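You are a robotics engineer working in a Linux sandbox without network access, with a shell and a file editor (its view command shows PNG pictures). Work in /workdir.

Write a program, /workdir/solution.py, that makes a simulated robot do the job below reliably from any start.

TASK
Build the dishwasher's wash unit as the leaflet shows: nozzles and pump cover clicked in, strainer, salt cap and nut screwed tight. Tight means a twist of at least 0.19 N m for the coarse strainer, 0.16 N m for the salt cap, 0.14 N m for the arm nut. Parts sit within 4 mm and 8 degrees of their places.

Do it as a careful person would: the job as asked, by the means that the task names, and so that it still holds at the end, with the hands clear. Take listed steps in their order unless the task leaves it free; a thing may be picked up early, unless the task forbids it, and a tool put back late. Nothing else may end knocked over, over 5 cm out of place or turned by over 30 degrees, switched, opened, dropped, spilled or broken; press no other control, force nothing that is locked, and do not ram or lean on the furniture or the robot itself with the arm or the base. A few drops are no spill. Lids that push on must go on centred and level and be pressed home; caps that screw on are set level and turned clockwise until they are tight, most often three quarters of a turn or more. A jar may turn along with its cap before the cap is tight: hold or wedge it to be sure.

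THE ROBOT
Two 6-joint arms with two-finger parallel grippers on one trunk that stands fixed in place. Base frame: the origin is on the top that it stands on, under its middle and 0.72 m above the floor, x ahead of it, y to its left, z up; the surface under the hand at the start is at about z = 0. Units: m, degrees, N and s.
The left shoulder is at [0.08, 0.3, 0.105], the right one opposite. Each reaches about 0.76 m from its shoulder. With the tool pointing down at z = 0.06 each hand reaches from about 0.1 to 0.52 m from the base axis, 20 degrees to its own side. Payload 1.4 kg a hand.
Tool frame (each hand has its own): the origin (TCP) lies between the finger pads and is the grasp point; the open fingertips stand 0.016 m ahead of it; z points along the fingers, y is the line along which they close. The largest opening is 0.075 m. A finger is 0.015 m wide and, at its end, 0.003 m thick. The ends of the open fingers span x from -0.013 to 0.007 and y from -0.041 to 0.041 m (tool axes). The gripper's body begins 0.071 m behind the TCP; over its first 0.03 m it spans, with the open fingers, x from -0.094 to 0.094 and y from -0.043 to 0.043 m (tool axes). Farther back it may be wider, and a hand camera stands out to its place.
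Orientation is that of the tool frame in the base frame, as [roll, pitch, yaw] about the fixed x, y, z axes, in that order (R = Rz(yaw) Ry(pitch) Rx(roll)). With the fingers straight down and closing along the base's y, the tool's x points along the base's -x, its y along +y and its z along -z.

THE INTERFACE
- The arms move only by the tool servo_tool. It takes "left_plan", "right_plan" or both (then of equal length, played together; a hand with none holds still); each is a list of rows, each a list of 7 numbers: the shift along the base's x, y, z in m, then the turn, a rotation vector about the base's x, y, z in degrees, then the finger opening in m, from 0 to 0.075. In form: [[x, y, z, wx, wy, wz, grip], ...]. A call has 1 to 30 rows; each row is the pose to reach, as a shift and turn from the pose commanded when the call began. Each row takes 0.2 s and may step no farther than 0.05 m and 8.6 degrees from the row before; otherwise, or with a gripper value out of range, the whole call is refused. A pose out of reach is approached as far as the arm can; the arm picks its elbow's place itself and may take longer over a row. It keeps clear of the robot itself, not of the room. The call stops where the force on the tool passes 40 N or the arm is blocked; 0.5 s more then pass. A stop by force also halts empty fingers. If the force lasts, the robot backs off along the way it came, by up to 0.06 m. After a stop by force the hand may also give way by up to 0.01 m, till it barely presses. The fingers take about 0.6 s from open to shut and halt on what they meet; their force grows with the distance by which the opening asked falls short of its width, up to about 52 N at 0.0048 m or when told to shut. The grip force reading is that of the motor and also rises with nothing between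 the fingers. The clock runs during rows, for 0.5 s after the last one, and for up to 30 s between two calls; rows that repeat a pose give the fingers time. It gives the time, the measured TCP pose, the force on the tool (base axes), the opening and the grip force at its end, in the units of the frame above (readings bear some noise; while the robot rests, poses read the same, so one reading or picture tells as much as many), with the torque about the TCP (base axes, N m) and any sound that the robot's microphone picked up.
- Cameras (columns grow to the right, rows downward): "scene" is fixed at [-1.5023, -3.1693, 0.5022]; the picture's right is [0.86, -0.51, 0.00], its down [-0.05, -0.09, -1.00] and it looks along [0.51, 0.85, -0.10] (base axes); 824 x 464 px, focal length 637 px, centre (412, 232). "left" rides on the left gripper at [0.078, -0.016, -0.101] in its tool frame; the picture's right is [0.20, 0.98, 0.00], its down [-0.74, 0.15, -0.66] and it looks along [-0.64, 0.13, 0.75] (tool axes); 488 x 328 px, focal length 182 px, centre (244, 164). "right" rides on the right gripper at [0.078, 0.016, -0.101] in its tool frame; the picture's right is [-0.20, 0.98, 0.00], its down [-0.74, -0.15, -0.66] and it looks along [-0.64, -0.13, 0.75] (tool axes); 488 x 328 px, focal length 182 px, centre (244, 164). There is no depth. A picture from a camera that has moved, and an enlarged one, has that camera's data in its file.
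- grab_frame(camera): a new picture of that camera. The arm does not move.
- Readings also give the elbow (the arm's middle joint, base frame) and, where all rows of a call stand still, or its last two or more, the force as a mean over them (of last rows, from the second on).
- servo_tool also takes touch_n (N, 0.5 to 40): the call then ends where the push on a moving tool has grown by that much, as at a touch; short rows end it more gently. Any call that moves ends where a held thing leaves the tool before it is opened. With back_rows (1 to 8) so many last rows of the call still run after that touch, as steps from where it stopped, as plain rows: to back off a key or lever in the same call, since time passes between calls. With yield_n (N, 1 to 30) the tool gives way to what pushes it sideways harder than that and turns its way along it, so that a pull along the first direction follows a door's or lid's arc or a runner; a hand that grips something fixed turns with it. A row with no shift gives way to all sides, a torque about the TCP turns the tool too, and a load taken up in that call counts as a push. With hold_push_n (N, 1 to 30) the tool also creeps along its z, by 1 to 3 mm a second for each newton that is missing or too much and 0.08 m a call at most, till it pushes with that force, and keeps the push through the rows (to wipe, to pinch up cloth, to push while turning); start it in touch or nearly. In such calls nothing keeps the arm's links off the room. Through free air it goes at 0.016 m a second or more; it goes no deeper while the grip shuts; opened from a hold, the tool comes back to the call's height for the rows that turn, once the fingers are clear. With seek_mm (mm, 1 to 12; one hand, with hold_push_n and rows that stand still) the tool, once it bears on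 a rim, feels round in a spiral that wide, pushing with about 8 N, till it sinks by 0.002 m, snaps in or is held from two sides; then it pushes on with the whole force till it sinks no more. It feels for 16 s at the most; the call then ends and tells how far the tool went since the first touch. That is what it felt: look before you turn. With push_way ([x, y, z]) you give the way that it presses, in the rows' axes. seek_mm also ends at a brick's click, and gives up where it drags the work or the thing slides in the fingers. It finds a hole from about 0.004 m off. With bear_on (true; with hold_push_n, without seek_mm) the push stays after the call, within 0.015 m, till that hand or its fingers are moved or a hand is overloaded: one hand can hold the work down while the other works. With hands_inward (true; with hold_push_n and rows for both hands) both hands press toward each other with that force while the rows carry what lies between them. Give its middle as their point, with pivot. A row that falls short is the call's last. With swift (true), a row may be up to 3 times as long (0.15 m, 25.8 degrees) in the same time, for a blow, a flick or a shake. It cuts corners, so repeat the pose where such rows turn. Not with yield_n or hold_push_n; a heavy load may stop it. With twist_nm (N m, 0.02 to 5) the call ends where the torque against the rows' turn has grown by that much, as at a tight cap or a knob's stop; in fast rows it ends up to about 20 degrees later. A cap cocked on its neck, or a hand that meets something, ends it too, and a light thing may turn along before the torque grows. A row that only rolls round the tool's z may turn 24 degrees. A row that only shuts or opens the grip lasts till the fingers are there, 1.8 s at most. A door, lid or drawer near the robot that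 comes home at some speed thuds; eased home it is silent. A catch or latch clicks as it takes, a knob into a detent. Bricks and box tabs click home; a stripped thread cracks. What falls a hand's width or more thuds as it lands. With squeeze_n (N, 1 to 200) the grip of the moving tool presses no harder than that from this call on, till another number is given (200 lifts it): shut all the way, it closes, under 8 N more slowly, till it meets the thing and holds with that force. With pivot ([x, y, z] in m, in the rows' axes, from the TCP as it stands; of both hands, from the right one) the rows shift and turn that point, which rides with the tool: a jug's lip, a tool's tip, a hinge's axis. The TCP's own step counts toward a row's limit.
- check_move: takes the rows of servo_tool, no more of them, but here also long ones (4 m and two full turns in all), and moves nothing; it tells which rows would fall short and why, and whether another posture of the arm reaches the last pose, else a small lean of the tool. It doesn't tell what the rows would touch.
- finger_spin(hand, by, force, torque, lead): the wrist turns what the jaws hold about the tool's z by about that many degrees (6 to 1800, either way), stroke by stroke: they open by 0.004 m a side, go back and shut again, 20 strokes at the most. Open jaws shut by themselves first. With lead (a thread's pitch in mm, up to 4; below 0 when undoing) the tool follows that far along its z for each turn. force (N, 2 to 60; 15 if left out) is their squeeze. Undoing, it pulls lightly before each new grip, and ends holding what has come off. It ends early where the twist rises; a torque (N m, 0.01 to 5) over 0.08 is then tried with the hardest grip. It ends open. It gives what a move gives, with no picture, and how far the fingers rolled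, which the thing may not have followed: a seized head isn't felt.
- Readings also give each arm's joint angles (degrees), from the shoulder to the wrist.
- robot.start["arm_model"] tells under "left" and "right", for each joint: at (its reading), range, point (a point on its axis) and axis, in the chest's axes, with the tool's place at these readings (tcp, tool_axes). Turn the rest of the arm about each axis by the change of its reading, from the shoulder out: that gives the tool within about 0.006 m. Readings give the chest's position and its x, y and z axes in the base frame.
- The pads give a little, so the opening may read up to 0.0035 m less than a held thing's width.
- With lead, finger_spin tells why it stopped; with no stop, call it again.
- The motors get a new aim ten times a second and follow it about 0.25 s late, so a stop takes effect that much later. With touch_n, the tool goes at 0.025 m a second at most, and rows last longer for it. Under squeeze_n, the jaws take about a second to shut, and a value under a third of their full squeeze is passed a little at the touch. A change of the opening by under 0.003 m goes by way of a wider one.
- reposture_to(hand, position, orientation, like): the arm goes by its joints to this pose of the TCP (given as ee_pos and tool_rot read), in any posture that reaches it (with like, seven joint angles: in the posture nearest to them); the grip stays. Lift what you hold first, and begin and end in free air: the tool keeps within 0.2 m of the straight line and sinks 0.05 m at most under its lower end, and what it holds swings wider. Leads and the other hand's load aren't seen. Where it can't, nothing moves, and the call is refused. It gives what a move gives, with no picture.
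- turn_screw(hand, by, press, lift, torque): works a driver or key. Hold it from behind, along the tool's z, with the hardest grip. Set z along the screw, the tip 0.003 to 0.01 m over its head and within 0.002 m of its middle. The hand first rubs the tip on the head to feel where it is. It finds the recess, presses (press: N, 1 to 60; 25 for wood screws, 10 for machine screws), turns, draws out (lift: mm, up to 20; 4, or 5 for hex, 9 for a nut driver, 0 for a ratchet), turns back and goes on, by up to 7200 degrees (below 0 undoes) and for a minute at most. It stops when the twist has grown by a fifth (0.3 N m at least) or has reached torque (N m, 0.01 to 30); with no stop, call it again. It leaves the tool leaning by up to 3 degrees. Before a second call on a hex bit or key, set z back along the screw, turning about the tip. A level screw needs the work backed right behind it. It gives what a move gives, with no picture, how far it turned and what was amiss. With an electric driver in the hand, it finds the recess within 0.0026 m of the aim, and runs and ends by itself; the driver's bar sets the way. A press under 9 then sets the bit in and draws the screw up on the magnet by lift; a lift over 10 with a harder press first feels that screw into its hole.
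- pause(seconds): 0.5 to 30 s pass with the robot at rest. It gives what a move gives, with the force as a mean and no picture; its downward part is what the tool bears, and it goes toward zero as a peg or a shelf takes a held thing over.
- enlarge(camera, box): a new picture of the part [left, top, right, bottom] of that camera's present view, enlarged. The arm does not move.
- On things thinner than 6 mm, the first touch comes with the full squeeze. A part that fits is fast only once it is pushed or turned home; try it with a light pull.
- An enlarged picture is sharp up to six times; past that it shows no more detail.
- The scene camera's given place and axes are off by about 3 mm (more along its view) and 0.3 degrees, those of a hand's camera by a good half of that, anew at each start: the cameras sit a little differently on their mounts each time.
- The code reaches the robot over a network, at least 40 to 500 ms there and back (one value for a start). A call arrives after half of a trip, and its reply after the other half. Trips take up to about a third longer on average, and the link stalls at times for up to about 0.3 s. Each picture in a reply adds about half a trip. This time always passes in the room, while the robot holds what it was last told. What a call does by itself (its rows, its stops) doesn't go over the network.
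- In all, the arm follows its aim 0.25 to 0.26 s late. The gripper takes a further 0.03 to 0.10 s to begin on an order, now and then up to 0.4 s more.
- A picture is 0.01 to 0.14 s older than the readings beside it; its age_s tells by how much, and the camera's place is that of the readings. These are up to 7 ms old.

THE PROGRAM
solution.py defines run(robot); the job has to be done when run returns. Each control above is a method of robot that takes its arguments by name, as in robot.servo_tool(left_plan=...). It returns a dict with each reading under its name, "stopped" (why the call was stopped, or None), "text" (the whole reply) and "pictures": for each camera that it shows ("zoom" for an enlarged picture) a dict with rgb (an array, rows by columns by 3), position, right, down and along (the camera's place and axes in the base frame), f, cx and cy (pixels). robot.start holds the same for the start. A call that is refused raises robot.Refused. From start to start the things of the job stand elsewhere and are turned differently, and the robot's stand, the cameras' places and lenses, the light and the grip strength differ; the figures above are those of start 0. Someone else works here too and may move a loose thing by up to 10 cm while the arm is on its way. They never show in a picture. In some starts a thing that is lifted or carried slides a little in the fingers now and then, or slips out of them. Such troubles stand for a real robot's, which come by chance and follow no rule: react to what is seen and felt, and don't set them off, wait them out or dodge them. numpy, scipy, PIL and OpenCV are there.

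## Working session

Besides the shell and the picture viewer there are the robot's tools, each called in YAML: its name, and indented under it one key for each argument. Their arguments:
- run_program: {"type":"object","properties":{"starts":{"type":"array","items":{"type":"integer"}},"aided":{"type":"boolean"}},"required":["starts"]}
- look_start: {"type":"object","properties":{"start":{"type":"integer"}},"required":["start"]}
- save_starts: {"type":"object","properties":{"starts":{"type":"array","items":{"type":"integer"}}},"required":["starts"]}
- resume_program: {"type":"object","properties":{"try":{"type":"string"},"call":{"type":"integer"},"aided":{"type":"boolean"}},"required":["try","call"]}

Start 0 reads:
time_s: 0.0
left_ee_pos: [0.3973, 0.2969, 0.1137]
left_tool_rot: [-179.8, -1.3, 180.0]
left_wrist_force: [0.2, -0.1, 0.3]
left_ft_torque: [-0.03, 0.01, 0.01]
left_opening: 0.0749
left_finger_force: 0.0
left_joint angles: [0.4, 25.8, 0.0, 75.7, 79.9, 89.8, 0.3]
left_elbow: [0.1952, 0.3, 0.3418]
right_ee_pos: [0.3981, -0.2971, 0.1208]
right_tool_rot: [179.8, -1.7, 180.0]
right_wrist_force: [0.2, 0.1, 0.8]
right_ft_torque: [0.0, 0.02, 0.0]
right_opening: 0.0749
right_finger_force: 0.1
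right_joint angles: [0.4, 26.4, 0.0, 73.3, 82.0, 89.8, 0.4]
right_elbow: [0.198, -0.2994, 0.3389]
chest position: [-0.0001, -0.0, 0.105]
chest axes: [[1.0, 0.0, 0.0], [0.0, 1.0, 0.0], [0.0, 0.0, 1.0]]
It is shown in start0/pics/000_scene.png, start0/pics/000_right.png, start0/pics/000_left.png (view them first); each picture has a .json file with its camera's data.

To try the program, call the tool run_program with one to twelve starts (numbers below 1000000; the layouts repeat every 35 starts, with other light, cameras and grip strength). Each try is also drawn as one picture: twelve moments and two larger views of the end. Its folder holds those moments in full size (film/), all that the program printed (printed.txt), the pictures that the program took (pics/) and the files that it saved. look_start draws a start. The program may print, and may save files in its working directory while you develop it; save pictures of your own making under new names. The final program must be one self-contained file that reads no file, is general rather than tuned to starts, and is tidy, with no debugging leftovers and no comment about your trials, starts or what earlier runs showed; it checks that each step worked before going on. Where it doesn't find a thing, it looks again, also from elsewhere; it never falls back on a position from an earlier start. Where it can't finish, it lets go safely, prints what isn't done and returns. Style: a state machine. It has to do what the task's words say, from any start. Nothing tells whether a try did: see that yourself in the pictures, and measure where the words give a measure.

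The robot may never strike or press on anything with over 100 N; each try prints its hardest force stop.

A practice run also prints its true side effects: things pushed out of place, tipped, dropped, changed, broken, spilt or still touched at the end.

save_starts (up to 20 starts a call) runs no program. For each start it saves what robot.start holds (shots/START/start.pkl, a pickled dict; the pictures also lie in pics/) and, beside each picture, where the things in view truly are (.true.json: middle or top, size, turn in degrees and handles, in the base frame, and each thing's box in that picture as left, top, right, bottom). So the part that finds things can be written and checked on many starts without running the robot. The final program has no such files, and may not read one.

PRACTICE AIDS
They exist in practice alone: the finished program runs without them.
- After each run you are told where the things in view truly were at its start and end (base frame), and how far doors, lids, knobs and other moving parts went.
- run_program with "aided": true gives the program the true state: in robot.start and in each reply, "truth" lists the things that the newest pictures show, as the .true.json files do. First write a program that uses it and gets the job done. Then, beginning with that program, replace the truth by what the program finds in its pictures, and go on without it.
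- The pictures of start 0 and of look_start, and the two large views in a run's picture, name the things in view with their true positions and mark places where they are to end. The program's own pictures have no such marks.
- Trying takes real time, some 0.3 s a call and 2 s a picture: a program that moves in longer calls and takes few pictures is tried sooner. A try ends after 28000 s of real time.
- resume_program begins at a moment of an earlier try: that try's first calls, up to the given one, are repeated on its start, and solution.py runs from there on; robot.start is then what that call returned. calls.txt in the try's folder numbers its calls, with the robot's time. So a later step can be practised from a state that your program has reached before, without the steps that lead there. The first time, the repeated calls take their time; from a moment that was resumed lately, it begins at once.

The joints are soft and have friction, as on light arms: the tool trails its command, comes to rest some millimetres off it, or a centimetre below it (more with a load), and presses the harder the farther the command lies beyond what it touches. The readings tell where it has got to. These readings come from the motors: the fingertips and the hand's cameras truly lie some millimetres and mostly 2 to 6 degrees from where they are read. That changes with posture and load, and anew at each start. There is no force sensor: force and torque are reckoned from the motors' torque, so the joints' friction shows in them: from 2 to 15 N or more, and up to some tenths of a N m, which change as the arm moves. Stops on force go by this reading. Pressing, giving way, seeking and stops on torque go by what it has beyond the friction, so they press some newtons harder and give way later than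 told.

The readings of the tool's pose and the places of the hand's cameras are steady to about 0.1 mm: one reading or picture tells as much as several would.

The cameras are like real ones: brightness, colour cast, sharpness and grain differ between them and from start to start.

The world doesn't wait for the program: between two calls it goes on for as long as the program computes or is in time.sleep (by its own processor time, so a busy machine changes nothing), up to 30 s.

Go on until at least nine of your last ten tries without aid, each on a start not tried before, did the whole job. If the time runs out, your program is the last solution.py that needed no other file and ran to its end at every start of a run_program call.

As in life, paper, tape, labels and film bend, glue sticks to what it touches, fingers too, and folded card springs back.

```bash
cd /workdir; ls -laR . | head -50; cat start0/pics/*.json; nproc; free -g; python3 -V
```

```text
.:
total 16
drwxr-xr-x  4 agent agent 4096 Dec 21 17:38 .
drwxr-xr-x 22 root  root  4096 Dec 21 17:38 ..
drwxr-xr-x  2 agent agent 4096 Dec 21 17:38 pics
drwxr-xr-x  3 agent agent 4096 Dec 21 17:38 start0

./pics:
total 8
drwxr-xr-x 2 agent agent 4096 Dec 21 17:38 .
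drwxr-xr-x 4 agent agent 4096 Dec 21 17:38 ..

./start0:
total 12
drwxr-xr-x 3 agent agent 4096 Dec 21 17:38 .
drwxr-xr-x 4 agent agent 4096 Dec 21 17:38 ..
drwxr-xr-x 2 agent agent 4096 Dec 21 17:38 pics

./start0/pics:
total 884
drwxr-xr-x 2 agent agent   4096 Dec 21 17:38 .
drwxr-xr-x 3 agent agent   4096 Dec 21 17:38 ..
-rw-r--r-- 1 agent agent    197 Jan  1  1970 000_left.json
-rw-r--r-- 1 agent agent 211755 Jan  1  1970 000_left.png
-rw-r--r-- 1 agent agent    200 Jan  1  1970 000_right.json
-rw-r--r-- 1 agent agent 225381 Jan  1  1970 000_right.png
-rw-r--r-- 1 agent agent    200 Jan  1  1970 000_scene.json
-rw-r--r-- 1 agent agent 440094 Jan  1  1970 000_scene.png
{"position": [0.3218, 0.2818, 0.2157], "right": [-0.2022, 0.9794, 0.002], "down": [0.7534, 0.1542, 0.6391], "along": [0.6256, 0.1308, -0.7691], "f": 182.0, "cx": 244.0, "cy": 164.0, "age_s": 0.025}{"position": [0.3229, -0.2813, 0.2232], "right": [0.2027, 0.9793, -0.0022], "down": [0.7571, -0.1553, 0.6346], "along": [0.621, -0.1302, -0.7728], "f": 182.0, "cx": 244.0, "cy": 164.0, "age_s": 0.031}{"position": [-1.5023, -3.1693, 0.5022], "right": [0.8584, -0.5129, 0.0], "down": [-0.0509, -0.0851, -0.9951], "along": [0.5104, 0.8542, -0.0992], "f": 637.4, "cx": 412.0, "cy": 232.0, "age_s": 0.042}2
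               total        used        free      shared  buff/cache   available
Mem:               3           0           3           0           0           3
Swap:              0           0           0
Python 3.13.15
```

View /workdir/start0/pics/000_scene.png

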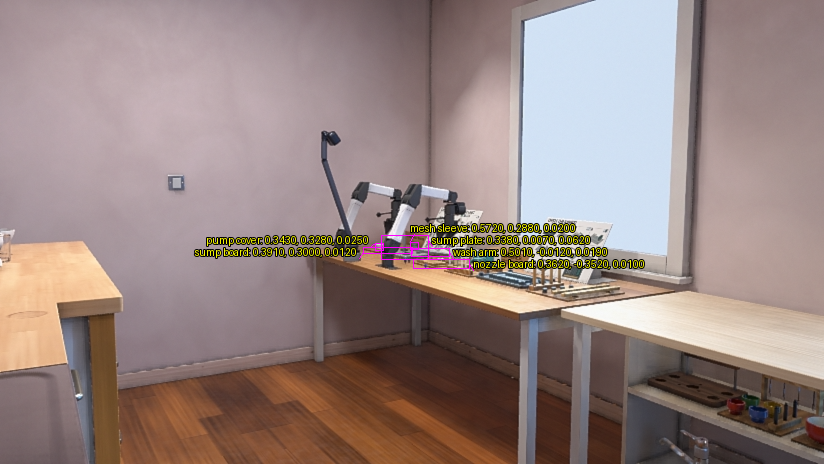

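View /workdir/start0/pics/000_right.png

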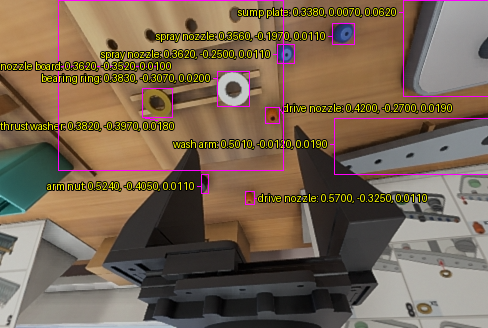

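View /workdir/start0/pics/000_left.png

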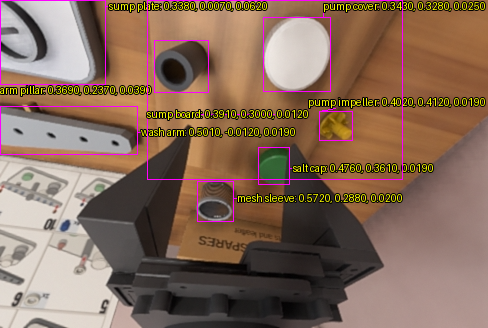

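save_starts:
  starts: [0,1,2,3,4,5,6,7,8,9,10,11,12,13,14,15,16,17,18,19]

```text
shots/0: start.pkl, pics/000_scene.true.json, pics/000_right.true.json, pics/000_left.true.json
shots/1: start.pkl, pics/000_scene.true.json, pics/000_right.true.json, pics/000_left.true.json
shots/2: start.pkl, pics/000_scene.true.json, pics/000_right.true.json, pics/000_left.true.json
shots/3: start.pkl, pics/000_scene.true.json, pics/000_right.true.json, pics/000_left.true.json
shots/4: start.pkl, pics/000_scene.true.json, pics/000_right.true.json, pics/000_left.true.json
shots/5: start.pkl, pics/000_scene.true.json, pics/000_right.true.json, pics/000_left.true.json
shots/6: start.pkl, pics/000_scene.true.json, pics/000_right.true.json, pics/000_left.true.json
shots/7: start.pkl, pics/000_scene.true.json, pics/000_right.true.json, pics/000_left.true.json
shots/8: start.pkl, pics/000_scene.true.json, pics/000_right.true.json, pics/000_left.true.json
shots/9: start.pkl, pics/000_scene.true.json, pics/000_right.true.json, pics/000_left.true.json
shots/10: start.pkl, pics/000_scene.true.json, pics/000_right.true.json, pics/000_left.true.json
shots/11: start.pkl, pics/000_scene.true.json, pics/000_right.true.json, pics/000_left.true.json
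shots/12: start.pkl, pics/000_scene.true.json, pics/000_right.true.json, pics/000_left.true.json
shots/13: start.pkl, pics/000_scene.true.json, pics/000_right.true.json, pics/000_left.true.json
shots/14: start.pkl, pics/000_scene.true.json, pics/000_right.true.json, pics/000_left.true.json
shots/15: start.pkl, pics/000_scene.true.json, pics/000_right.true.json, pics/000_left.true.json
shots/16: start.pkl, pics/000_scene.true.json, pics/000_right.true.json, pics/000_left.true.json
shots/17: start.pkl, pics/000_scene.true.json, pics/000_right.true.json, pics/000_left.true.json
shots/18: start.pkl, pics/000_scene.true.json, pics/000_right.true.json, pics/000_left.true.json
shots/19: start.pkl, pics/000_scene.true.json, pics/000_right.true.json, pics/000_left.true.json
```

look_start:
  start: 1

```text
time_s: 0.0
left_ee_pos: [0.3973, 0.2968, 0.1135]
left_tool_rot: [-179.8, -1.3, 180.0]
left_wrist_force: [-0.4, -0.1, 0.3]
left_ft_torque: [0.0, 0.02, 0.01]
left_opening: 0.075
left_finger_force: 0.1
left_joint angles: [0.4, 25.8, 0.0, 75.8, 79.8, 89.8, 0.3]
left_elbow: [0.1952, 0.3012, 0.344]
right_ee_pos: [0.3972, -0.2969, 0.1207]
right_tool_rot: [179.7, -1.9, -179.9]
right_wrist_force: [0.3, 1.2, -1.5]
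right_ft_torque: [-0.01, 0.01, 0.0]
right_opening: 0.075
right_finger_force: 0.1
right_joint angles: [0.4, 26.4, 0.0, 73.2, 82.2, 89.7, 0.3]
right_elbow: [0.1954, -0.2982, 0.3402]
chest position: [0.0001, -0.0001, 0.1052]
chest axes: [[1.0, 0.0, 0.0], [0.0, 1.0, 0.0], [0.0, 0.0, 1.0]]
pictures: runs/002_start1/pics/000_scene.png, runs/002_start1/pics/000_right.png, runs/002_start1/pics/000_left.png
```

```bash
cd /workdir; for c in scene left right; do echo $c; cat shots/0/pics/000_$c.true.json; echo; done; python3 -c "
import pickle
s=pickle.load(open('shots/0/start.pkl','rb'))
for k,v in s.items():
    if k=='pictures': print({c:{a:(b if a!='rgb' else b.shape) for a,b in p.items()} for c,p in v.items()})
    else: print(k,repr(v))
"; ls shots/0/pics; pip list 2>/dev/null
```

```text
scene
{"time_s": 0.0, "things": [{"name": "sump plate", "centre": [0.338, 0.007, 0.062], "size": [0.27, 0.176, 0.123], "yaw": -87.0, "tilt": 0, "foot_top_z": [0.0, 0.123], "box": [381, 235, 428, 259]}, {"name": "pump impeller", "centre": [0.402, 0.412, 0.019], "size": [0.034, 0.033, 0.027], "yaw": -127.0, "tilt": 25, "foot_top_z": [-0.003, 0.041]}, {"name": "mesh sleeve", "centre": [0.572, 0.288, 0.02], "size": [0.055, 0.055, 0.04], "yaw": 169.0, "tilt": 0, "foot_top_z": [0.0, 0.04], "box": [410, 242, 418, 249]}, {"name": "arm pillar", "centre": [0.369, 0.237, 0.039], "size": [0.027, 0.027, 0.062], "yaw": 144.0, "tilt": 0, "foot_top_z": [0.008, 0.07]}, {"name": "bearing ring", "centre": [0.383, -0.307, 0.02], "size": [0.033, 0.033, 0.008], "yaw": -91.0, "tilt": 0, "foot_top_z": [0.016, 0.024]}, {"name": "wash arm", "centre": [0.501, -0.012, 0.019], "size": [0.36, 0.048, 0.014], "yaw": -85.0, "tilt": 0, "foot_top_z": [0.012, 0.026], "box": [411, 248, 449, 256]}, {"name": "thrust washer", "centre":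 [0.382, -0.397, 0.018], "size": [0.031, 0.031, 0.004], "yaw": -91.0, "tilt": 0, "foot_top_z": [0.016, 0.02]}, {"name": "pump cover", "centre": [0.343, 0.328, 0.025], "size": [0.054, 0.054, 0.034], "yaw": 146.0, "tilt": 0, "foot_top_z": [0.008, 0.042], "box": [375, 243, 383, 250]}, {"name": "salt cap", "centre": [0.476, 0.361, 0.019], "size": [0.052, 0.052, 0.021], "yaw": 24.0, "tilt": 0, "foot_top_z": [0.008, 0.029]}, {"name": "arm nut", "centre": [0.524, -0.405, 0.011], "size": [0.034, 0.034, 0.021], "yaw": 95.0, "tilt": 0, "foot_top_z": [0.0, 0.021]}, {"name": "spray nozzle", "centre": [0.362, -0.25, 0.011], "size": [0.015, 0.015, 0.022], "yaw": 36.0, "tilt": 0, "foot_top_z": [0.0, 0.022]}, {"name": "spray nozzle", "centre": [0.356, -0.197, 0.011], "size": [0.015, 0.015, 0.022], "yaw": 151.0, "tilt": 0, "foot_top_z": [0.0, 0.022]}, {"name": "drive nozzle", "centre": [0.42, -0.27, 0.019], "size": [0.015, 0.015, 0.022], "yaw": -5.0, "tilt": 0, "foot_top_z": [0.008, 0.03]}, {"name": "drive nozzle", "centre": [0.57, -0.325, 0.011], "size": [0.015, 0.015, 0.022], "yaw": 67.0, "tilt": 0, "foot_top_z": [0.0, 0.022]}, {"name": "sump board", "centre": [0.391, 0.3, 0.012], "size": [0.21, 0.25, 0.024], "yaw": -90.0, "tilt": 0, "foot_top_z": [0.0, 0.024], "box": [363, 247, 412, 253]}, {"name": "nozzle board", "centre": [0.362, -0.352, 0.01], "size": [0.19, 0.25, 0.02], "yaw": -91.0, "tilt": 0, "foot_top_z": [0.0, 0.02], "box": [413, 259, 469, 268]}]}
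left
{"time_s": 0.0, "things": [{"name": "sump plate", "centre": [0.338, 0.007, 0.062], "size": [0.27, 0.176, 0.123], "yaw": -87.0, "tilt": 0, "foot_top_z": [0.0, 0.123], "box": [0, 0, 105, 84]}, {"name": "pump impeller", "centre": [0.402, 0.412, 0.019], "size": [0.034, 0.033, 0.027], "yaw": -127.0, "tilt": 25, "foot_top_z": [-0.003, 0.041], "box": [319, 111, 352, 140]}, {"name": "mesh sleeve", "centre": [0.572, 0.288, 0.02], "size": [0.055, 0.055, 0.04], "yaw": 169.0, "tilt": 0, "foot_top_z": [0.0, 0.04], "box": [197, 181, 233, 221]}, {"name": "arm pillar", "centre": [0.369, 0.237, 0.039], "size": [0.027, 0.027, 0.062], "yaw": 144.0, "tilt": 0, "foot_top_z": [0.008, 0.07], "box": [154, 40, 208, 92]}, {"name": "bearing ring", "centre": [0.383, -0.307, 0.02], "size": [0.033, 0.033, 0.008], "yaw": -91.0, "tilt": 0, "foot_top_z": [0.016, 0.024]}, {"name": "wash arm", "centre": [0.501, -0.012, 0.019], "size": [0.36, 0.048, 0.014], "yaw": -85.0, "tilt": 0, "foot_top_z": [0.012, 0.026], "box": [0, 106, 137, 154]}, {"name": "thrust washer", "centre": [0.382, -0.397, 0.018], "size": [0.031, 0.031, 0.004], "yaw": -91.0, "tilt": 0, "foot_top_z": [0.016, 0.02]}, {"name": "pump cover", "centre": [0.343, 0.328, 0.025], "size": [0.054, 0.054, 0.034], "yaw": 146.0, "tilt": 0, "foot_top_z": [0.008, 0.042], "box": [263, 17, 330, 91]}, {"name": "salt cap", "centre": [0.476, 0.361, 0.019], "size": [0.052, 0.052, 0.021], "yaw": 24.0, "tilt": 0, "foot_top_z": [0.008, 0.029], "box": [258, 147, 289, 184]}, {"name": "arm nut", "centre": [0.524, -0.405, 0.011], "size": [0.034, 0.034, 0.021], "yaw": 95.0, "tilt": 0, "foot_top_z": [0.0, 0.021]}, {"name": "spray nozzle", "centre": [0.362, -0.25, 0.011], "size": [0.015, 0.015, 0.022], "yaw": 36.0, "tilt": 0, "foot_top_z": [0.0, 0.022]}, {"name": "spray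 nozzle", "centre": [0.356, -0.197, 0.011], "size": [0.015, 0.015, 0.022], "yaw": 151.0, "tilt": 0, "foot_top_z": [0.0, 0.022]}, {"name": "drive nozzle", "centre": [0.42, -0.27, 0.019], "size": [0.015, 0.015, 0.022], "yaw": -5.0, "tilt": 0, "foot_top_z": [0.008, 0.03]}, {"name": "drive nozzle", "centre": [0.57, -0.325, 0.011], "size": [0.015, 0.015, 0.022], "yaw": 67.0, "tilt": 0, "foot_top_z": [0.0, 0.022]}, {"name": "sump board", "centre": [0.391, 0.3, 0.012], "size": [0.21, 0.25, 0.024], "yaw": -90.0, "tilt": 0, "foot_top_z": [0.0, 0.024], "box": [147, 0, 402, 179]}, {"name": "nozzle board", "centre": [0.362, -0.352, 0.01], "size": [0.19, 0.25, 0.02], "yaw": -91.0, "tilt": 0, "foot_top_z": [0.0, 0.02]}]}
right
{"time_s": 0.0, "things": [{"name": "sump plate", "centre": [0.338, 0.007, 0.062], "size": [0.27, 0.176, 0.123], "yaw": -87.0, "tilt": 0, "foot_top_z": [0.0, 0.123], "box": [403, 0, 488, 96]}, {"name": "pump impeller", "centre": [0.402, 0.412, 0.019], "size": [0.034, 0.033, 0.027], "yaw": -127.0, "tilt": 25, "foot_top_z": [-0.003, 0.041]}, {"name": "mesh sleeve", "centre": [0.572, 0.288, 0.02], "size": [0.055, 0.055, 0.04], "yaw": 169.0, "tilt": 0, "foot_top_z": [0.0, 0.04]}, {"name": "arm pillar", "centre": [0.369, 0.237, 0.039], "size": [0.027, 0.027, 0.062], "yaw": 144.0, "tilt": 0, "foot_top_z": [0.008, 0.07]}, {"name": "bearing ring", "centre": [0.383, -0.307, 0.02], "size": [0.033, 0.033, 0.008], "yaw": -91.0, "tilt": 0, "foot_top_z": [0.016, 0.024], "box": [217, 71, 249, 106]}, {"name": "wash arm", "centre": [0.501, -0.012, 0.019], "size": [0.36, 0.048, 0.014], "yaw": -85.0, "tilt": 0, "foot_top_z": [0.012, 0.026], "box": [334, 118, 488, 174]}, {"name": "thrust washer", "centre": [0.382, -0.397, 0.018], "size": [0.031, 0.031, 0.004], "yaw": -91.0, "tilt":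 0, "foot_top_z": [0.016, 0.02], "box": [142, 88, 172, 117]}, {"name": "pump cover", "centre": [0.343, 0.328, 0.025], "size": [0.054, 0.054, 0.034], "yaw": 146.0, "tilt": 0, "foot_top_z": [0.008, 0.042]}, {"name": "salt cap", "centre": [0.476, 0.361, 0.019], "size": [0.052, 0.052, 0.021], "yaw": 24.0, "tilt": 0, "foot_top_z": [0.008, 0.029]}, {"name": "arm nut", "centre": [0.524, -0.405, 0.011], "size": [0.034, 0.034, 0.021], "yaw": 95.0, "tilt": 0, "foot_top_z": [0.0, 0.021], "box": [201, 174, 208, 193]}, {"name": "spray nozzle", "centre": [0.362, -0.25, 0.011], "size": [0.015, 0.015, 0.022], "yaw": 36.0, "tilt": 0, "foot_top_z": [0.0, 0.022], "box": [277, 44, 294, 63]}, {"name": "spray nozzle", "centre": [0.356, -0.197, 0.011], "size": [0.015, 0.015, 0.022], "yaw": 151.0, "tilt": 0, "foot_top_z": [0.0, 0.022], "box": [332, 23, 354, 44]}, {"name": "drive nozzle", "centre": [0.42, -0.27, 0.019], "size": [0.015, 0.015, 0.022], "yaw": -5.0, "tilt": 0, "foot_top_z": [0.008, 0.03], "box": [265, 107, 279, 123]}, {"name": "drive nozzle", "centre": [0.57, -0.325, 0.011], "size": [0.015, 0.015, 0.022], "yaw": 67.0, "tilt": 0, "foot_top_z": [0.0, 0.022], "box": [245, 191, 254, 204]}, {"name": "sump board", "centre": [0.391, 0.3, 0.012], "size": [0.21, 0.25, 0.024], "yaw": -90.0, "tilt": 0, "foot_top_z": [0.0, 0.024]}, {"name": "nozzle board", "centre": [0.362, -0.352, 0.01], "size": [0.19, 0.25, 0.02], "yaw": -91.0, "tilt": 0, "foot_top_z": [0.0, 0.02], "box": [58, 0, 283, 170]}]}
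stopped None
text 'time_s: 0.0\nleft_ee_pos: [0.3973, 0.2969, 0.1137]\nleft_tool_rot: [-179.8, -1.3, 180.0]\nleft_wrist_force: [0.2, -0.1, 0.3]\nleft_ft_torque: [-0.03, 0.01, 0.01]\nleft_opening: 0.0749\nleft_finger_force: 0.0\nleft_joint angles: [0.4, 25.8, 0.0, 75.7, 79.9, 89.8, 0.3]\nleft_elbow: [0.1952, 0.3, 0.3418]\nright_ee_pos: [0.3981, -0.2971, 0.1208]\nright_tool_rot: [179.8, -1.7, 180.0]\nright_wrist_force: [0.2, 0.1, 0.8]\nright_ft_torque: [0.0, 0.02, 0.0]\nright_opening: 0.0749\nright_finger_force: 0.1\nright_joint angles: [0.4, 26.4, 0.0, 73.3, 82.0, 89.8, 0.4]\nright_elbow: [0.198, -0.2994, 0.3389]\nchest position: [-0.0001, -0.0, 0.105]\nchest axes: [[1.0, 0.0, 0.0], [0.0, 1.0, 0.0], [0.0, 0.0, 1.0]]'
time_s 0.0
left_ee_pos [0.3973, 0.2969, 0.1137]
left_tool_rot [-179.8, -1.3, 180.0]
left_wrist_force [0.2, -0.1, 0.3]
left_ft_torque [-0.03, 0.01, 0.01]
left_opening 0.0749
left_finger_force 0.0
left_joint angles [0.4, 25.8, 0.0, 75.7, 79.9, 89.8, 0.3]
left_elbow [0.1952, 0.3, 0.3418]
right_ee_pos [0.3981, -0.2971, 0.1208]
right_tool_rot [179.8, -1.7, 180.0]
right_wrist_force [0.2, 0.1, 0.8]
right_ft_torque [0.0, 0.02, 0.0]
right_opening 0.0749
right_finger_force 0.1
right_joint angles [0.4, 26.4, 0.0, 73.3, 82.0, 89.8, 0.4]
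right_elbow [0.198, -0.2994, 0.3389]
chest position [-0.0001, -0.0, 0.105]
chest axes [[1.0, 0.0, 0.0], [0.0, 1.0, 0.0], [0.0, 0.0, 1.0]]
{'scene': {'position': array([-1.5023, -3.1693,  0.5022]), 'right': array([ 0.8584, -0.5129,  0.    ]), 'down': array([-0.0509, -0.0851, -0.9951]), 'along': array([ 0.5104,  0.8542, -0.0992]), 'f': 637.4, 'cx': 412.0, 'cy': 232.0, 'age_s': 0.042, 'rgb': (464, 824, 3)}, 'right': {'position': array([ 0.3229, -0.2813,  0.2232]), 'right': array([ 0.2027,  0.9793, -0.0022]), 'down': array([ 0.7571, -0.1553,  0.6346]), 'along': array([ 0.621 , -0.1302, -0.7728]), 'f': 182.0, 'cx': 244.0, 'cy': 164.0, 'age_s': 0.031, 'rgb': (328, 488, 3)}, 'left': {'position': array([0.3218, 0.2818, 0.2157]), 'right': array([-0.2022,  0.9794,  0.002 ]), 'down': array([0.7534, 0.1542, 0.6391]), 'along': array([ 0.6256,  0.1308, -0.7691]), 'f': 182.0, 'cx': 244.0, 'cy': 164.0, 'age_s': 0.025, 'rgb': (328, 488, 3)}}
arm_model {'left': {'at': [0.36, 25.77, 0.0, 75.68, 79.88, 89.77, 0.31], 'range': [[-148.0, 173.0], [-88.0, 118.0], [0.0, 0.0], [2.0, 175.0], [-88.0, 88.0], [2.0, 178.0], [-118.0, 118.0]], 'point': [[0.06, 0.3, -0.0409], [0.08, 0.2998, 0.0], [0.08, 0.2998, 0.0], [0.1948, 0.2991, 0.2378], [0.4468, 0.2975, 0.2479], [0.4846, 0.2973, 0.173], [0.4443, 0.2974, 0.1387]], 'axis': [[0.0, 0.0, -1.0], [0.0063, 1.0, 0.0], [0.0, 0.0, 0.0], [0.0063, 1.0, 0.0], [0.0063, 1.0, 0.0], [0.9997, -0.0063, -0.0233], [0.0233, 0.0038, 0.9997]], 'slides': [False, False, False, False, False, False, False], 'tcp': [0.3972, 0.297, 0.0087], 'tool_axes': [[-0.9997, 0.0008, 0.0233], [0.0008, 1.0, -0.0039], [-0.0233, -0.0038, -0.9997]]}, 'right': {'at': [0.35, 26.37, 0.0, 73.29, 82.0, 89.84, 0.36], 'range': [[-148.0, 173.0], [-88.0, 118.0], [0.0, 0.0], [2.0, 175.0], [-88.0, 88.0], [2.0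, 178.0], [-118.0, 118.0]], 'point': [[0.06, -0.3, -0.0409], [0.08, -0.2999, 0.0], [0.08, -0.2999, 0.0], [0.1973, -0.2991, 0.2366], [0.4489, -0.2976, 0.2546], [0.4862, -0.2974, 0.1795], [0.4457, -0.2975, 0.1453]], 'axis': [[0.0, 0.0, 1.0], [-0.0061, 1.0, 0.0], [0.0, 0.0, 0.0], [-0.0061, 1.0, 0.0], [-0.0061, 1.0, 0.0], [-0.9996, -0.0061, 0.0291], [-0.0291, 0.0026, -0.9996]], 'slides': [False, False, False, False, False, False, False], 'tcp': [0.3979, -0.2972, 0.0157], 'tool_axes': [[-0.9996, 0.0002, 0.0291], [0.0003, 1.0, 0.0026], [-0.0291, 0.0026, -0.9996]]}}
000_left.json
000_left.png
000_left.true.json
000_right.json
000_right.png
000_right.true.json
000_scene.json
000_scene.png
000_scene.true.json
```

View /workdir/runs/002_start1/pics/000_scene.png

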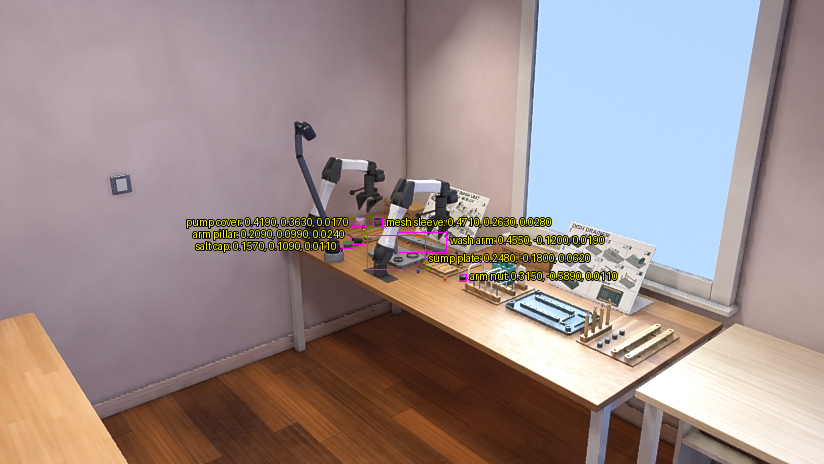

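save_starts:
  starts: [20,21,22,23,24,25,26,27,28,29,30,31,32,33,34,35,36,37,38,39]

```text
shots/20: start.pkl, pics/000_scene.true.json, pics/000_right.true.json, pics/000_left.true.json
shots/21: start.pkl, pics/000_scene.true.json, pics/000_right.true.json, pics/000_left.true.json
shots/22: start.pkl, pics/000_scene.true.json, pics/000_right.true.json, pics/000_left.true.json
shots/23: start.pkl, pics/000_scene.true.json, pics/000_right.true.json, pics/000_left.true.json
shots/24: start.pkl, pics/000_scene.true.json, pics/000_right.true.json, pics/000_left.true.json
shots/25: start.pkl, pics/000_scene.true.json, pics/000_right.true.json, pics/000_left.true.json
shots/26: start.pkl, pics/000_scene.true.json, pics/000_right.true.json, pics/000_left.true.json
shots/27: start.pkl, pics/000_scene.true.json, pics/000_right.true.json, pics/000_left.true.json
shots/28: start.pkl, pics/000_scene.true.json, pics/000_right.true.json, pics/000_left.true.json
shots/29: start.pkl, pics/000_scene.true.json, pics/000_right.true.json, pics/000_left.true.json
shots/30: start.pkl, pics/000_scene.true.json, pics/000_right.true.json, pics/000_left.true.json
shots/31: start.pkl, pics/000_scene.true.json, pics/000_right.true.json, pics/000_left.true.json
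shots/32: start.pkl, pics/000_scene.true.json, pics/000_right.true.json, pics/000_left.true.json
shots/33: start.pkl, pics/000_scene.true.json, pics/000_right.true.json, pics/000_left.true.json
shots/34: start.pkl, pics/000_scene.true.json, pics/000_right.true.json, pics/000_left.true.json
shots/35: start.pkl, pics/000_scene.true.json, pics/000_right.true.json, pics/000_left.true.json
shots/36: start.pkl, pics/000_scene.true.json, pics/000_right.true.json, pics/000_left.true.json
shots/37: start.pkl, pics/000_scene.true.json, pics/000_right.true.json, pics/000_left.true.json
shots/38: start.pkl, pics/000_scene.true.json, pics/000_right.true.json, pics/000_left.true.json
shots/39: start.pkl, pics/000_scene.true.json, pics/000_right.true.json, pics/000_left.true.json
```

```bash
cd /workdir; mkdir -p dev; cat > dev/tab.py <<'E'
import json,pickle,sys
for s in map(int,sys.argv[1:]):
    T={}
    for c in ['scene']:
        th=json.load(open(f'shots/{s}/pics/000_{c}.true.json'))['things']
    st=pickle.load(open(f'shots/{s}/start.pkl','rb'))
    print('==',s,st['pictures']['scene']['position'],st['pictures']['scene']['f'],st['pictures']['left']['f'],st['pictures']['right']['f'],st['left_ee_pos'],st['right_ee_pos'])
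    for t in th:
        print('  %-16s'%t['name'],t['centre'],t['size'],t['yaw'],t['tilt'],t['foot_top_z'],{k:v for k,v in t.items() if k not in('name','centre','size','yaw','tilt','foot_top_z','box')})
E
python3 dev/tab.py 1 2 3 4 5 6; python3 -c "
import numpy,scipy,cv2,PIL;print(numpy.__version__,scipy.__version__,cv2.__version__,PIL.__version__)
import importlib
for m in ['torch','sklearn','matplotlib','numba','skimage','mujoco','jax']:
    print(m,importlib.util.find_spec(m) is not None)
"; which gcc g++ cc clang
```

```text
== 1 [-1.5993 -2.5061  1.1926] 637.4 182.0 182.0 [0.3973, 0.2968, 0.1135] [0.3972, -0.2969, 0.1207]
  sump plate       [0.248, -0.18, 0.062] [0.27, 0.176, 0.123] 92.0 0 [0.0, 0.123] {}
  check valve      [0.361, 0.254, 0.023] [0.024, 0.024, 0.029] 83.0 0 [0.008, 0.037] {}
  pump impeller    [0.326, 0.197, 0.022] [0.034, 0.033, 0.027] 45.0 0 [0.008, 0.035] {}
  mesh sleeve      [0.471, 0.263, 0.028] [0.055, 0.055, 0.04] 95.0 0 [0.008, 0.048] {}
  arm pillar       [0.209, 0.099, 0.024] [0.027, 0.027, 0.062] -84.0 69 [-0.002, 0.05] {}
  bearing ring     [0.4, -0.39, 0.02] [0.033, 0.033, 0.008] -90.0 0 [0.016, 0.024] {}
  wash arm         [0.455, -0.12, 0.019] [0.36, 0.048, 0.014] -85.0 0 [0.012, 0.026] {}
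  thrust washer    [0.4, -0.48, 0.018] [0.031, 0.031, 0.004] -90.0 0 [0.016, 0.02] {}
  pump cover       [0.419, 0.363, 0.017] [0.054, 0.054, 0.034] 97.0 0 [0.0, 0.034] {}
  salt cap         [0.157, 0.109, 0.011] [0.052, 0.052, 0.021] 68.0 0 [0.0, 0.021] {}
  arm nut          [0.315, -0.589, 0.011] [0.034, 0.034, 0.021] -147.0 0 [0.0, 0.021] {}
  spray nozzle     [0.371, -0.44, 0.015] [0.015, 0.015, 0.022] 89.0 90 [0.006, 0.024] {}
  drive nozzle     [0.483, -0.468, 0.019] [0.015, 0.015, 0.022] -148.0 0 [0.008, 0.03] {}
  spray nozzle     [0.382, -0.26, 0.011] [0.015, 0.015, 0.022] 88.0 0 [0.0, 0.022] {}
  spray nozzle     [0.451, -0.458, 0.019] [0.015, 0.015, 0.022] -175.0 0 [0.008, 0.03] {}
  spray nozzle     [0.492, -0.365, 0.019] [0.015, 0.015, 0.022] 144.0 0 [0.008, 0.03] {}
== 2 [-1.1849 -2.734   0.8349] 637.4 182.0 182.0 [0.395, 0.2972, 0.1145] [0.3977, -0.297, 0.1195]
  sump plate       [0.235, 0.007, 0.062] [0.27, 0.176, 0.123] -156.0 0 [0.0, 0.123] {}
  mesh sleeve      [0.461, 0.459, 0.02] [0.055, 0.055, 0.04] -70.0 0 [0.0, 0.04] {}
  arm pillar       [0.333, 0.333, 0.039] [0.027, 0.027, 0.062] 95.0 0 [0.008, 0.07] {}
  bearing ring     [0.467, -0.317, 0.02] [0.033, 0.033, 0.008] -88.0 0 [0.016, 0.024] {}
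  wash arm         [0.495, -0.02, 0.019] [0.36, 0.048, 0.014] -87.0 0 [0.012, 0.026] {}
  thrust washer    [0.47, -0.407, 0.018] [0.031, 0.031, 0.004] -88.0 0 [0.016, 0.02] {}
  pump cover       [0.497, 0.271, 0.025] [0.054, 0.054, 0.034] 76.0 0 [0.008, 0.042] {}
  coarse strainer  [0.426, 0.37, 0.038] [0.058, 0.058, 0.059] -13.0 0 [0.008, 0.067] {}
  salt cap         [0.312, 0.494, 0.011] [0.052, 0.052, 0.021] -32.0 0 [0.0, 0.021] {}
  arm nut          [0.584, -0.372, 0.016] [0.034, 0.034, 0.021] -180.0 19 [0.0, 0.031] {}
  spray nozzle     [0.409, -0.466, 0.011] [0.015, 0.015, 0.022] 63.0 0 [0.0, 0.022] {}
  drive nozzle     [0.309, -0.278, 0.011] [0.015, 0.015, 0.022] -68.0 0 [0.0, 0.022] {}
  spray nozzle     [0.292, -0.468, 0.011] [0.015, 0.015, 0.022] -91.0 0 [0.0, 0.022] {}
  drive nozzle     [0.484, -0.259, 0.011] [0.015, 0.015, 0.022] -131.0 0 [0.0, 0.022] {}
  sump board       [0.38, 0.285, 0.012] [0.21, 0.25, 0.024] -90.0 0 [0.0, 0.024] {}
  nozzle board     [0.448, -0.363, 0.01] [0.19, 0.25, 0.02] -88.0 0 [0.0, 0.02] {}
== 3 [-1.6959 -2.5671  0.3951] 637.4 182.0 182.0 [0.3969, 0.2973, 0.1139] [0.3982, -0.2969, 0.1206]
  sump plate       [0.34, 0.17, 0.062] [0.27, 0.176, 0.123] -90.0 0 [0.0, 0.123] {}
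  arm pillar       [0.198, 0.604, 0.031] [0.027, 0.027, 0.062] 160.0 0 [0.0, 0.062] {}
  bearing ring     [0.4, -0.09, 0.02] [0.033, 0.033, 0.008] -90.0 0 [0.016, 0.024] {}
  wash arm         [0.482, 0.164, 0.019] [0.36, 0.048, 0.014] -94.0 0 [0.012, 0.026] {}
  thrust washer    [0.4, -0.18, 0.018] [0.031, 0.031, 0.004] -90.0 0 [0.016, 0.02] {}
  coarse strainer  [0.338, 0.585, 0.038] [0.058, 0.058, 0.059] -73.0 0 [0.008, 0.067] {}
  salt cap         [0.321, 0.372, 0.017] [0.052, 0.052, 0.021] -107.0 15 [-0.002, 0.035] {}
  spray nozzle     [0.31, -0.286, 0.008] [0.015, 0.015, 0.022] 19.0 90 [-0.002, 0.017] {}
  spray nozzle     [0.36, -0.254, 0.007] [0.015, 0.015, 0.022] -85.0 90 [-0.003, 0.018] {}
  spray nozzle     [0.452, -0.067, 0.019] [0.015, 0.015, 0.022] 76.0 0 [0.008, 0.03] {}
  drive nozzle     [0.497, -0.087, 0.019] [0.015, 0.015, 0.022] -34.0 0 [0.008, 0.03] {}
  tall hoop        [0.3, -0.39, 0.064] [0.006, 0.104, 0.109] -90.0 0 [0.01, 0.119] {}
  cutlery holder   [0.43, -0.435, 0.051] [0.054, 0.107, 0.085] 0.0 0 [0.008, 0.093] {}
  low hoop         [0.3, -0.424, 0.048] [0.006, 0.104, 0.076] -90.0 0 [0.01, 0.086] {}
  arm rest         [0.482, 0.164, 0.006] [0.126, 0.06, 0.012] -94.0 0 [0.0, 0.012] {}
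  low hoop         [0.3, -0.458, 0.048] [0.006, 0.104, 0.076] -90.0 0 [0.01, 0.086] {}
== 4 [-1.8948 -2.4252  0.7177] 637.4 182.0 182.0 [0.3981, 0.2973, 0.1112] [0.3976, -0.2971, 0.12]
  sump plate       [0.339, 0.062, 0.062] [0.27, 0.176, 0.123] -90.0 0 [0.0, 0.123] {}
  mesh sleeve      [0.413, 0.402, 0.028] [0.055, 0.055, 0.04] -2.0 0 [0.008, 0.048] {}
  arm pillar       [0.389, 0.235, 0.031] [0.027, 0.027, 0.062] -104.0 0 [0.0, 0.062] {}
  bearing ring     [0.4, -0.19, 0.02] [0.033, 0.033, 0.008] -90.0 0 [0.016, 0.024] {}
  wash arm         [0.495, 0.07, 0.019] [0.36, 0.048, 0.014] -90.0 0 [0.012, 0.026] {}
  thrust washer    [0.4, -0.28, 0.018] [0.031, 0.031, 0.004] -90.0 0 [0.016, 0.02] {}
  pump cover       [0.357, 0.554, 0.017] [0.054, 0.054, 0.034] 155.0 0 [0.0, 0.034] {}
  coarse strainer  [0.479, 0.506, 0.034] [0.058, 0.058, 0.059] -73.0 16 [-0.004, 0.072] {}
  salt cap         [0.463, 0.326, 0.019] [0.052, 0.052, 0.021] 8.0 0 [0.008, 0.029] {}
  spray nozzle     [0.446, -0.116, 0.011] [0.015, 0.015, 0.022] -16.0 0 [0.0, 0.022] {}
  spray nozzle     [0.545, -0.061, 0.011] [0.015, 0.015, 0.022] -101.0 0 [0.0, 0.022] {}
  spray nozzle     [0.517, -0.254, 0.011] [0.015, 0.015, 0.022] 129.0 0 [0.0, 0.022] {}
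  spray nozzle     [0.565, -0.247, 0.011] [0.015, 0.015, 0.022] -40.0 0 [0.0, 0.022] {}
  nozzle board     [0.38, -0.235, 0.01] [0.19, 0.25, 0.02] -90.0 0 [0.0, 0.02] {}
  sump board       [0.38, 0.385, 0.012] [0.21, 0.25, 0.024] -90.0 0 [0.0, 0.024] {}
  tall hoop        [0.3, -0.49, 0.064] [0.006, 0.104, 0.109] -90.0 0 [0.01, 0.119] {}
== 5 [-1.2124 -2.8879  0.7254] 637.4 182.0 182.0 [0.3992, 0.2971, 0.1188] [0.3974, -0.2975, 0.1214]
  sump plate       [0.292, -0.129, 0.062] [0.27, 0.176, 0.123] 89.0 0 [0.0, 0.123] {}
  pump impeller    [0.385, 0.258, 0.022] [0.034, 0.033, 0.027] -98.0 0 [0.008, 0.035] {}
  mesh sleeve      [0.492, 0.331, 0.02] [0.055, 0.055, 0.04] -111.0 0 [0.0, 0.04] {}
  arm pillar       [0.083, 0.083, 0.031] [0.027, 0.027, 0.062] 91.0 0 [0.0, 0.062] {}
  bearing ring     [0.4, -0.39, 0.02] [0.033, 0.033, 0.008] -90.0 0 [0.016, 0.024] {}
  wash arm         [0.504, -0.123, 0.019] [0.36, 0.048, 0.014] -88.0 0 [0.012, 0.026] {}
  thrust washer    [0.4, -0.48, 0.018] [0.031, 0.031, 0.004] -90.0 0 [0.016, 0.02] {}
  pump cover       [0.324, 0.391, 0.017] [0.054, 0.054, 0.034] 65.0 0 [0.0, 0.034] {}
  coarse strainer  [0.272, 0.208, 0.038] [0.058, 0.058, 0.059] 37.0 0 [0.008, 0.067] {}
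  salt cap         [0.553, 0.16, 0.011] [0.052, 0.052, 0.021] -115.0 0 [0.0, 0.021] {}
  arm nut          [0.198, -0.609, 0.011] [0.034, 0.034, 0.021] 19.0 0 [0.0, 0.021] {}
  spray nozzle     [0.514, -0.458, 0.011] [0.015, 0.015, 0.022] 51.0 0 [0.0, 0.022] {}
  spray nozzle     [0.457, -0.367, 0.019] [0.015, 0.015, 0.022] 175.0 0 [0.008, 0.03] {}
  spray nozzle     [0.365, -0.297, 0.011] [0.015, 0.015, 0.022] 137.0 0 [0.0, 0.022] {}
  spray nozzle     [0.387, -0.567, 0.011] [0.015, 0.015, 0.022] -66.0 0 [0.0, 0.022] {}
  drive nozzle     [0.531, -0.506, 0.011] [0.015, 0.015, 0.022] -40.0 0 [0.0, 0.022] {}
== 6 [-1.7012 -2.5607  0.8307] 637.4 182.0 182.0 [0.397, 0.2975, 0.1135] [0.3977, -0.2969, 0.1207]
  sump plate       [0.243, 0.108, 0.062] [0.27, 0.176, 0.123] 19.0 0 [0.0, 0.123] {}
  mesh sleeve      [0.544, 0.559, 0.02] [0.055, 0.055, 0.04] 124.0 0 [0.0, 0.04] {}
  arm pillar       [0.552, 0.282, 0.014] [0.027, 0.027, 0.062] 84.0 90 [-0.005, 0.033] {}
  bearing ring     [0.41, -0.179, 0.02] [0.033, 0.033, 0.008] -87.0 0 [0.016, 0.024] {}
  wash arm         [0.498, 0.084, 0.019] [0.36, 0.048, 0.014] 86.0 0 [0.012, 0.026] {}
  thrust washer    [0.414, -0.268, 0.018] [0.031, 0.031, 0.004] -87.0 0 [0.016, 0.02] {}
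  coarse strainer  [0.351, 0.512, 0.033] [0.058, 0.058, 0.059] 63.0 12 [-0.004, 0.071] {}
  salt cap         [0.444, 0.434, 0.019] [0.052, 0.052, 0.021] 119.0 0 [0.008, 0.029] {}
  spray nozzle     [0.394, -0.133, 0.019] [0.015, 0.015, 0.022] 80.0 0 [0.008, 0.03] {}
  spray nozzle     [0.421, -0.308, 0.019] [0.015, 0.015, 0.022] 124.0 0 [0.008, 0.03] {}
  drive nozzle     [0.495, -0.255, 0.019] [0.015, 0.015, 0.022] 34.0 0 [0.008, 0.03] {}
  spray nozzle     [0.465, -0.354, 0.011] [0.015, 0.015, 0.022] 136.0 0 [0.0, 0.022] {}
  spray nozzle     [0.5, -0.168, 0.019] [0.015, 0.015, 0.022] 133.0 0 [0.008, 0.03] {}
  drive nozzle     [0.341, -0.374, 0.011] [0.015, 0.015, 0.022] -50.0 0 [0.0, 0.022] {}
  nozzle board     [0.392, -0.224, 0.01] [0.19, 0.25, 0.02] -87.0 0 [0.0, 0.02] {}
  sump board       [0.38, 0.385, 0.012] [0.21, 0.25, 0.024] -90.0 0 [0.0, 0.024] {}
2.3.5 1.16.1 4.12.0 12.3.0
torch False
sklearn False
matplotlib False
numba False
skimage False
mujoco True
jax Falsewhich: no gcc in (/usr/local/sbin:/usr/local/bin:/usr/sbin:/usr/bin:/sbin:/bin)
which: no g++ in (/usr/local/sbin:/usr/local/bin:/usr/sbin:/usr/bin:/sbin:/bin)
which: no cc in (/usr/local/sbin:/usr/local/bin:/usr/sbin:/usr/bin:/sbin:/bin)
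which: no clang in (/usr/local/sbin:/usr/local/bin:/usr/sbin:/usr/bin:/sbin:/bin)
```

```bash
cd /workdir; cat > dev/tab2.py <<'E'
import json,pickle,sys,collections
names=collections.Counter()
for s in range(40):
    th=json.load(open(f'shots/{s}/pics/000_scene.true.json'))['things']
    d={}
    for t in th: d.setdefault(t['name'],[]).append(t); names[(t['name'],tuple(t['size']))]+=1
    def f(n):
        return '%-22s'%(' '.join('%.2f,%.2f,%4d'%(t['centre'][0],t['centre'][1],t['yaw']) for t in d.get(n,[])))
    print('%2d'%s,f('sump plate'),f('wash arm'),f('bearing ring'),f('thrust washer'),f('sump board'),f('nozzle board'))
for k,v in names.items(): print(k,v)
E
python3 dev/tab2.py
cat > solution.py <<'E'
import numpy as np
from scipy.spatial.transform import Rotation as Rot
def run(robot):
    r=robot.enlarge(camera='scene',box=[330,160,560,290])
    print(r['text'])
    print({k:v for k,v in r['pictures']['zoom'].items() if k!='rgb'}, r['pictures']['zoom']['rgb'].shape)
    def go(dl,dr,n):
        L=[[*(np.array(dl)*(i+1)/n),0.075] for i in range(n)]
        R=[[*(np.array(dr)*(i+1)/n),0.075] for i in range(n)]
        r=robot.servo_tool(left_plan=L+L[-1:]*2,right_plan=R+R[-1:]*2)
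        print(r['text'], r['pictures'].keys())
        return r
    go([0,-0.1,0.15,0,0,0],[0,0.1,0.15,0,0,0],8)
    for c in ('left','right'):
        r=robot.enlarge(camera=c,box=[0,0,488,328])
        print({k:v for k,v in r['pictures']['zoom'].items() if k!='rgb'}, r['pictures']['zoom']['rgb'].shape)
    go([0.05,-0.08,0,0,-35,0],[0.05,0.08,0,0,-35,0],8)
    for c in ('left','right'):
        r=robot.enlarge(camera=c,box=[0,0,488,328])
        print({k:v for k,v in r['pictures']['zoom'].items() if k!='rgb'}, r['pictures']['zoom']['rgb'].shape)
E
```

```text
 0 0.34,0.01, -87         0.50,-0.01, -85        0.38,-0.31, -91        0.38,-0.40, -91        0.39,0.30, -90         0.36,-0.35, -91       
 1 0.25,-0.18,  92        0.46,-0.12, -85        0.40,-0.39, -90        0.40,-0.48, -90                                                     
 2 0.23,0.01,-156         0.49,-0.02, -87        0.47,-0.32, -88        0.47,-0.41, -88        0.38,0.28, -90         0.45,-0.36, -88       
 3 0.34,0.17, -90         0.48,0.16, -94         0.40,-0.09, -90        0.40,-0.18, -90                                                     
 4 0.34,0.06, -90         0.49,0.07, -90         0.40,-0.19, -90        0.40,-0.28, -90        0.38,0.39, -90         0.38,-0.23, -90       
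 5 0.29,-0.13,  89        0.50,-0.12, -88        0.40,-0.39, -90        0.40,-0.48, -90                                                     
 6 0.24,0.11,  19         0.50,0.08,  86         0.41,-0.18, -87        0.41,-0.27, -87        0.38,0.39, -90         0.39,-0.22, -87       
 7 0.27,0.07, -25         0.50,-0.00, -90        0.43,-0.25, -89        0.43,-0.34, -89                                                     
 8 0.21,-0.04,-169        0.51,-0.02, -88        0.41,-0.28, -88        0.41,-0.38, -88        0.38,0.28, -90                               
 9 0.30,0.05,  -4         0.49,-0.03, -90        0.40,-0.29, -90        0.40,-0.38, -90        0.38,0.28, -90         0.38,-0.33, -90       
10 0.31,0.18, 175         0.49,0.17, -90         0.40,-0.09, -90        0.40,-0.18, -90                                                     
11 0.28,-0.04, -91        0.45,-0.03, -90        0.35,-0.29, -90        0.35,-0.38, -90        0.34,0.28, -88         0.33,-0.34, -90       
12 0.26,-0.15, -89        0.40,-0.13, -90                               0.27,-0.47, -90        0.31,0.18, -92                               
13 0.33,-0.13, -95        0.49,-0.14, -93        0.42,-0.40, -92        0.41,-0.49, -92        0.38,0.18, -90         0.40,-0.44, -92       
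14 0.32,0.19,  87         0.47,0.18, -89         0.39,-0.08, -90        0.39,-0.17, -90                                                     
15 0.27,-0.15, -58        0.49,-0.12, -87                               0.40,-0.48, -91                                                     
16 0.29,-0.02, 124        0.51,-0.03, -93        0.40,-0.29, -90        0.40,-0.38, -90        0.38,0.28, -90                               
17 0.30,0.08, -87         0.45,0.06, -92         0.35,-0.19, -90        0.35,-0.28, -90        0.34,0.37, -91         0.33,-0.23, -90       
18 0.24,-0.01, -24        0.47,-0.04, -95        0.40,-0.29, -90        0.40,-0.38, -90        0.38,0.28, -87                               
19 0.22,-0.06, 174        0.51,-0.12, -95        0.40,-0.39, -90        0.40,-0.48, -90                                                     
20 0.31,-0.13, -88        0.48,-0.13, -91                               0.41,-0.49, -89                                                     
21 0.29,-0.07, 178        0.49,-0.00, -88        0.40,-0.29, -90        0.40,-0.38, -90                                                     
22 0.35,0.01, -88         0.51,-0.02, -88        0.40,-0.29, -90        0.40,-0.38, -90        0.40,0.28, -91         0.38,-0.34, -90       
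23 0.31,0.19, -90         0.45,0.22, -90         0.40,-0.04, -94        0.39,-0.13, -94                                                     
24 0.22,-0.11,  86        0.44,-0.14, -81        0.38,-0.41, -89        0.39,-0.49, -89                                                     
25 0.23,0.06, 167         0.46,0.07, -88         0.40,-0.19, -90        0.40,-0.28, -90        0.38,0.39, -90         0.38,-0.23, -90       
26 0.34,0.07, -87         0.50,0.06, -88         0.40,-0.19, -90        0.40,-0.28, -90        0.38,0.39, -90         0.38,-0.23, -90       
27 0.27,0.01, -56         0.47,0.03, -88         0.40,-0.24, -90        0.40,-0.33, -90                               0.38,-0.28, -90       
28 0.33,-0.01, -93        0.51,-0.02, -87        0.40,-0.29, -90        0.40,-0.38, -90                                                     
29 0.34,-0.13, -90        0.49,-0.13, -90        0.31,-0.42, -95        0.30,-0.51, -95        0.39,0.18, -85                               
30 0.29,-0.11,  76        0.47,-0.14, -92        0.40,-0.39, -90        0.40,-0.48, -90        0.38,0.18, -90         0.38,-0.43, -90       
31 0.27,-0.11,  85        0.48,-0.15, -89                               0.39,-0.51, -94                                                     
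32 0.34,-0.08, -90        0.49,-0.08, -90        0.37,-0.34, -90        0.37,-0.43, -90        0.38,0.23, -90                               
33 0.35,-0.15, -91        0.51,-0.13, -90                               0.40,-0.48, -90        0.40,0.20, -79                               
34 0.21,-0.09,  -8        0.48,-0.04, -83        0.40,-0.29, -90        0.40,-0.38, -90                                                     
35 0.34,0.01, -87         0.50,-0.01, -85        0.38,-0.31, -91        0.38,-0.40, -91        0.39,0.30, -90         0.36,-0.35, -91       
36 0.25,-0.18,  92        0.46,-0.12, -85        0.40,-0.39, -90        0.40,-0.48, -90                                                     
37 0.23,0.01,-156         0.49,-0.02, -87        0.47,-0.32, -88        0.47,-0.41, -88        0.38,0.28, -90         0.45,-0.36, -88       
38 0.34,0.17, -90         0.48,0.16, -94         0.40,-0.09, -90        0.40,-0.18, -90                                                     
39 0.34,0.06, -90         0.49,0.07, -90         0.40,-0.19, -90        0.40,-0.28, -90        0.38,0.39, -90         0.38,-0.23, -90       
('sump plate', (0.27, 0.176, 0.123)) 40
('pump impeller', (0.034, 0.033, 0.027)) 18
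('mesh sleeve', (0.055, 0.055, 0.04)) 38
('arm pillar', (0.027, 0.027, 0.062)) 38
('bearing ring', (0.033, 0.033, 0.008)) 35
('wash arm', (0.36, 0.048, 0.014)) 40
('thrust washer', (0.031, 0.031, 0.004)) 40
('pump cover', (0.054, 0.054, 0.034)) 36
('salt cap', (0.052, 0.052, 0.021)) 35
('arm nut', (0.034, 0.034, 0.021)) 32
('spray nozzle', (0.015, 0.015, 0.022)) 128
('drive nozzle', (0.015, 0.015, 0.022)) 40
('sump board', (0.21, 0.25, 0.024)) 22
('nozzle board', (0.19, 0.25, 0.02)) 16
('check valve', (0.024, 0.024, 0.029)) 18
('coarse strainer', (0.058, 0.058, 0.059)) 36
('tall hoop', (0.006, 0.104, 0.109)) 8
('cutlery holder', (0.054, 0.107, 0.085)) 5
('low hoop', (0.006, 0.104, 0.076)) 7
('arm rest', (0.126, 0.06, 0.012)) 7
('wash unit leaflet', (0.42, 0.193, 0.265)) 1
```

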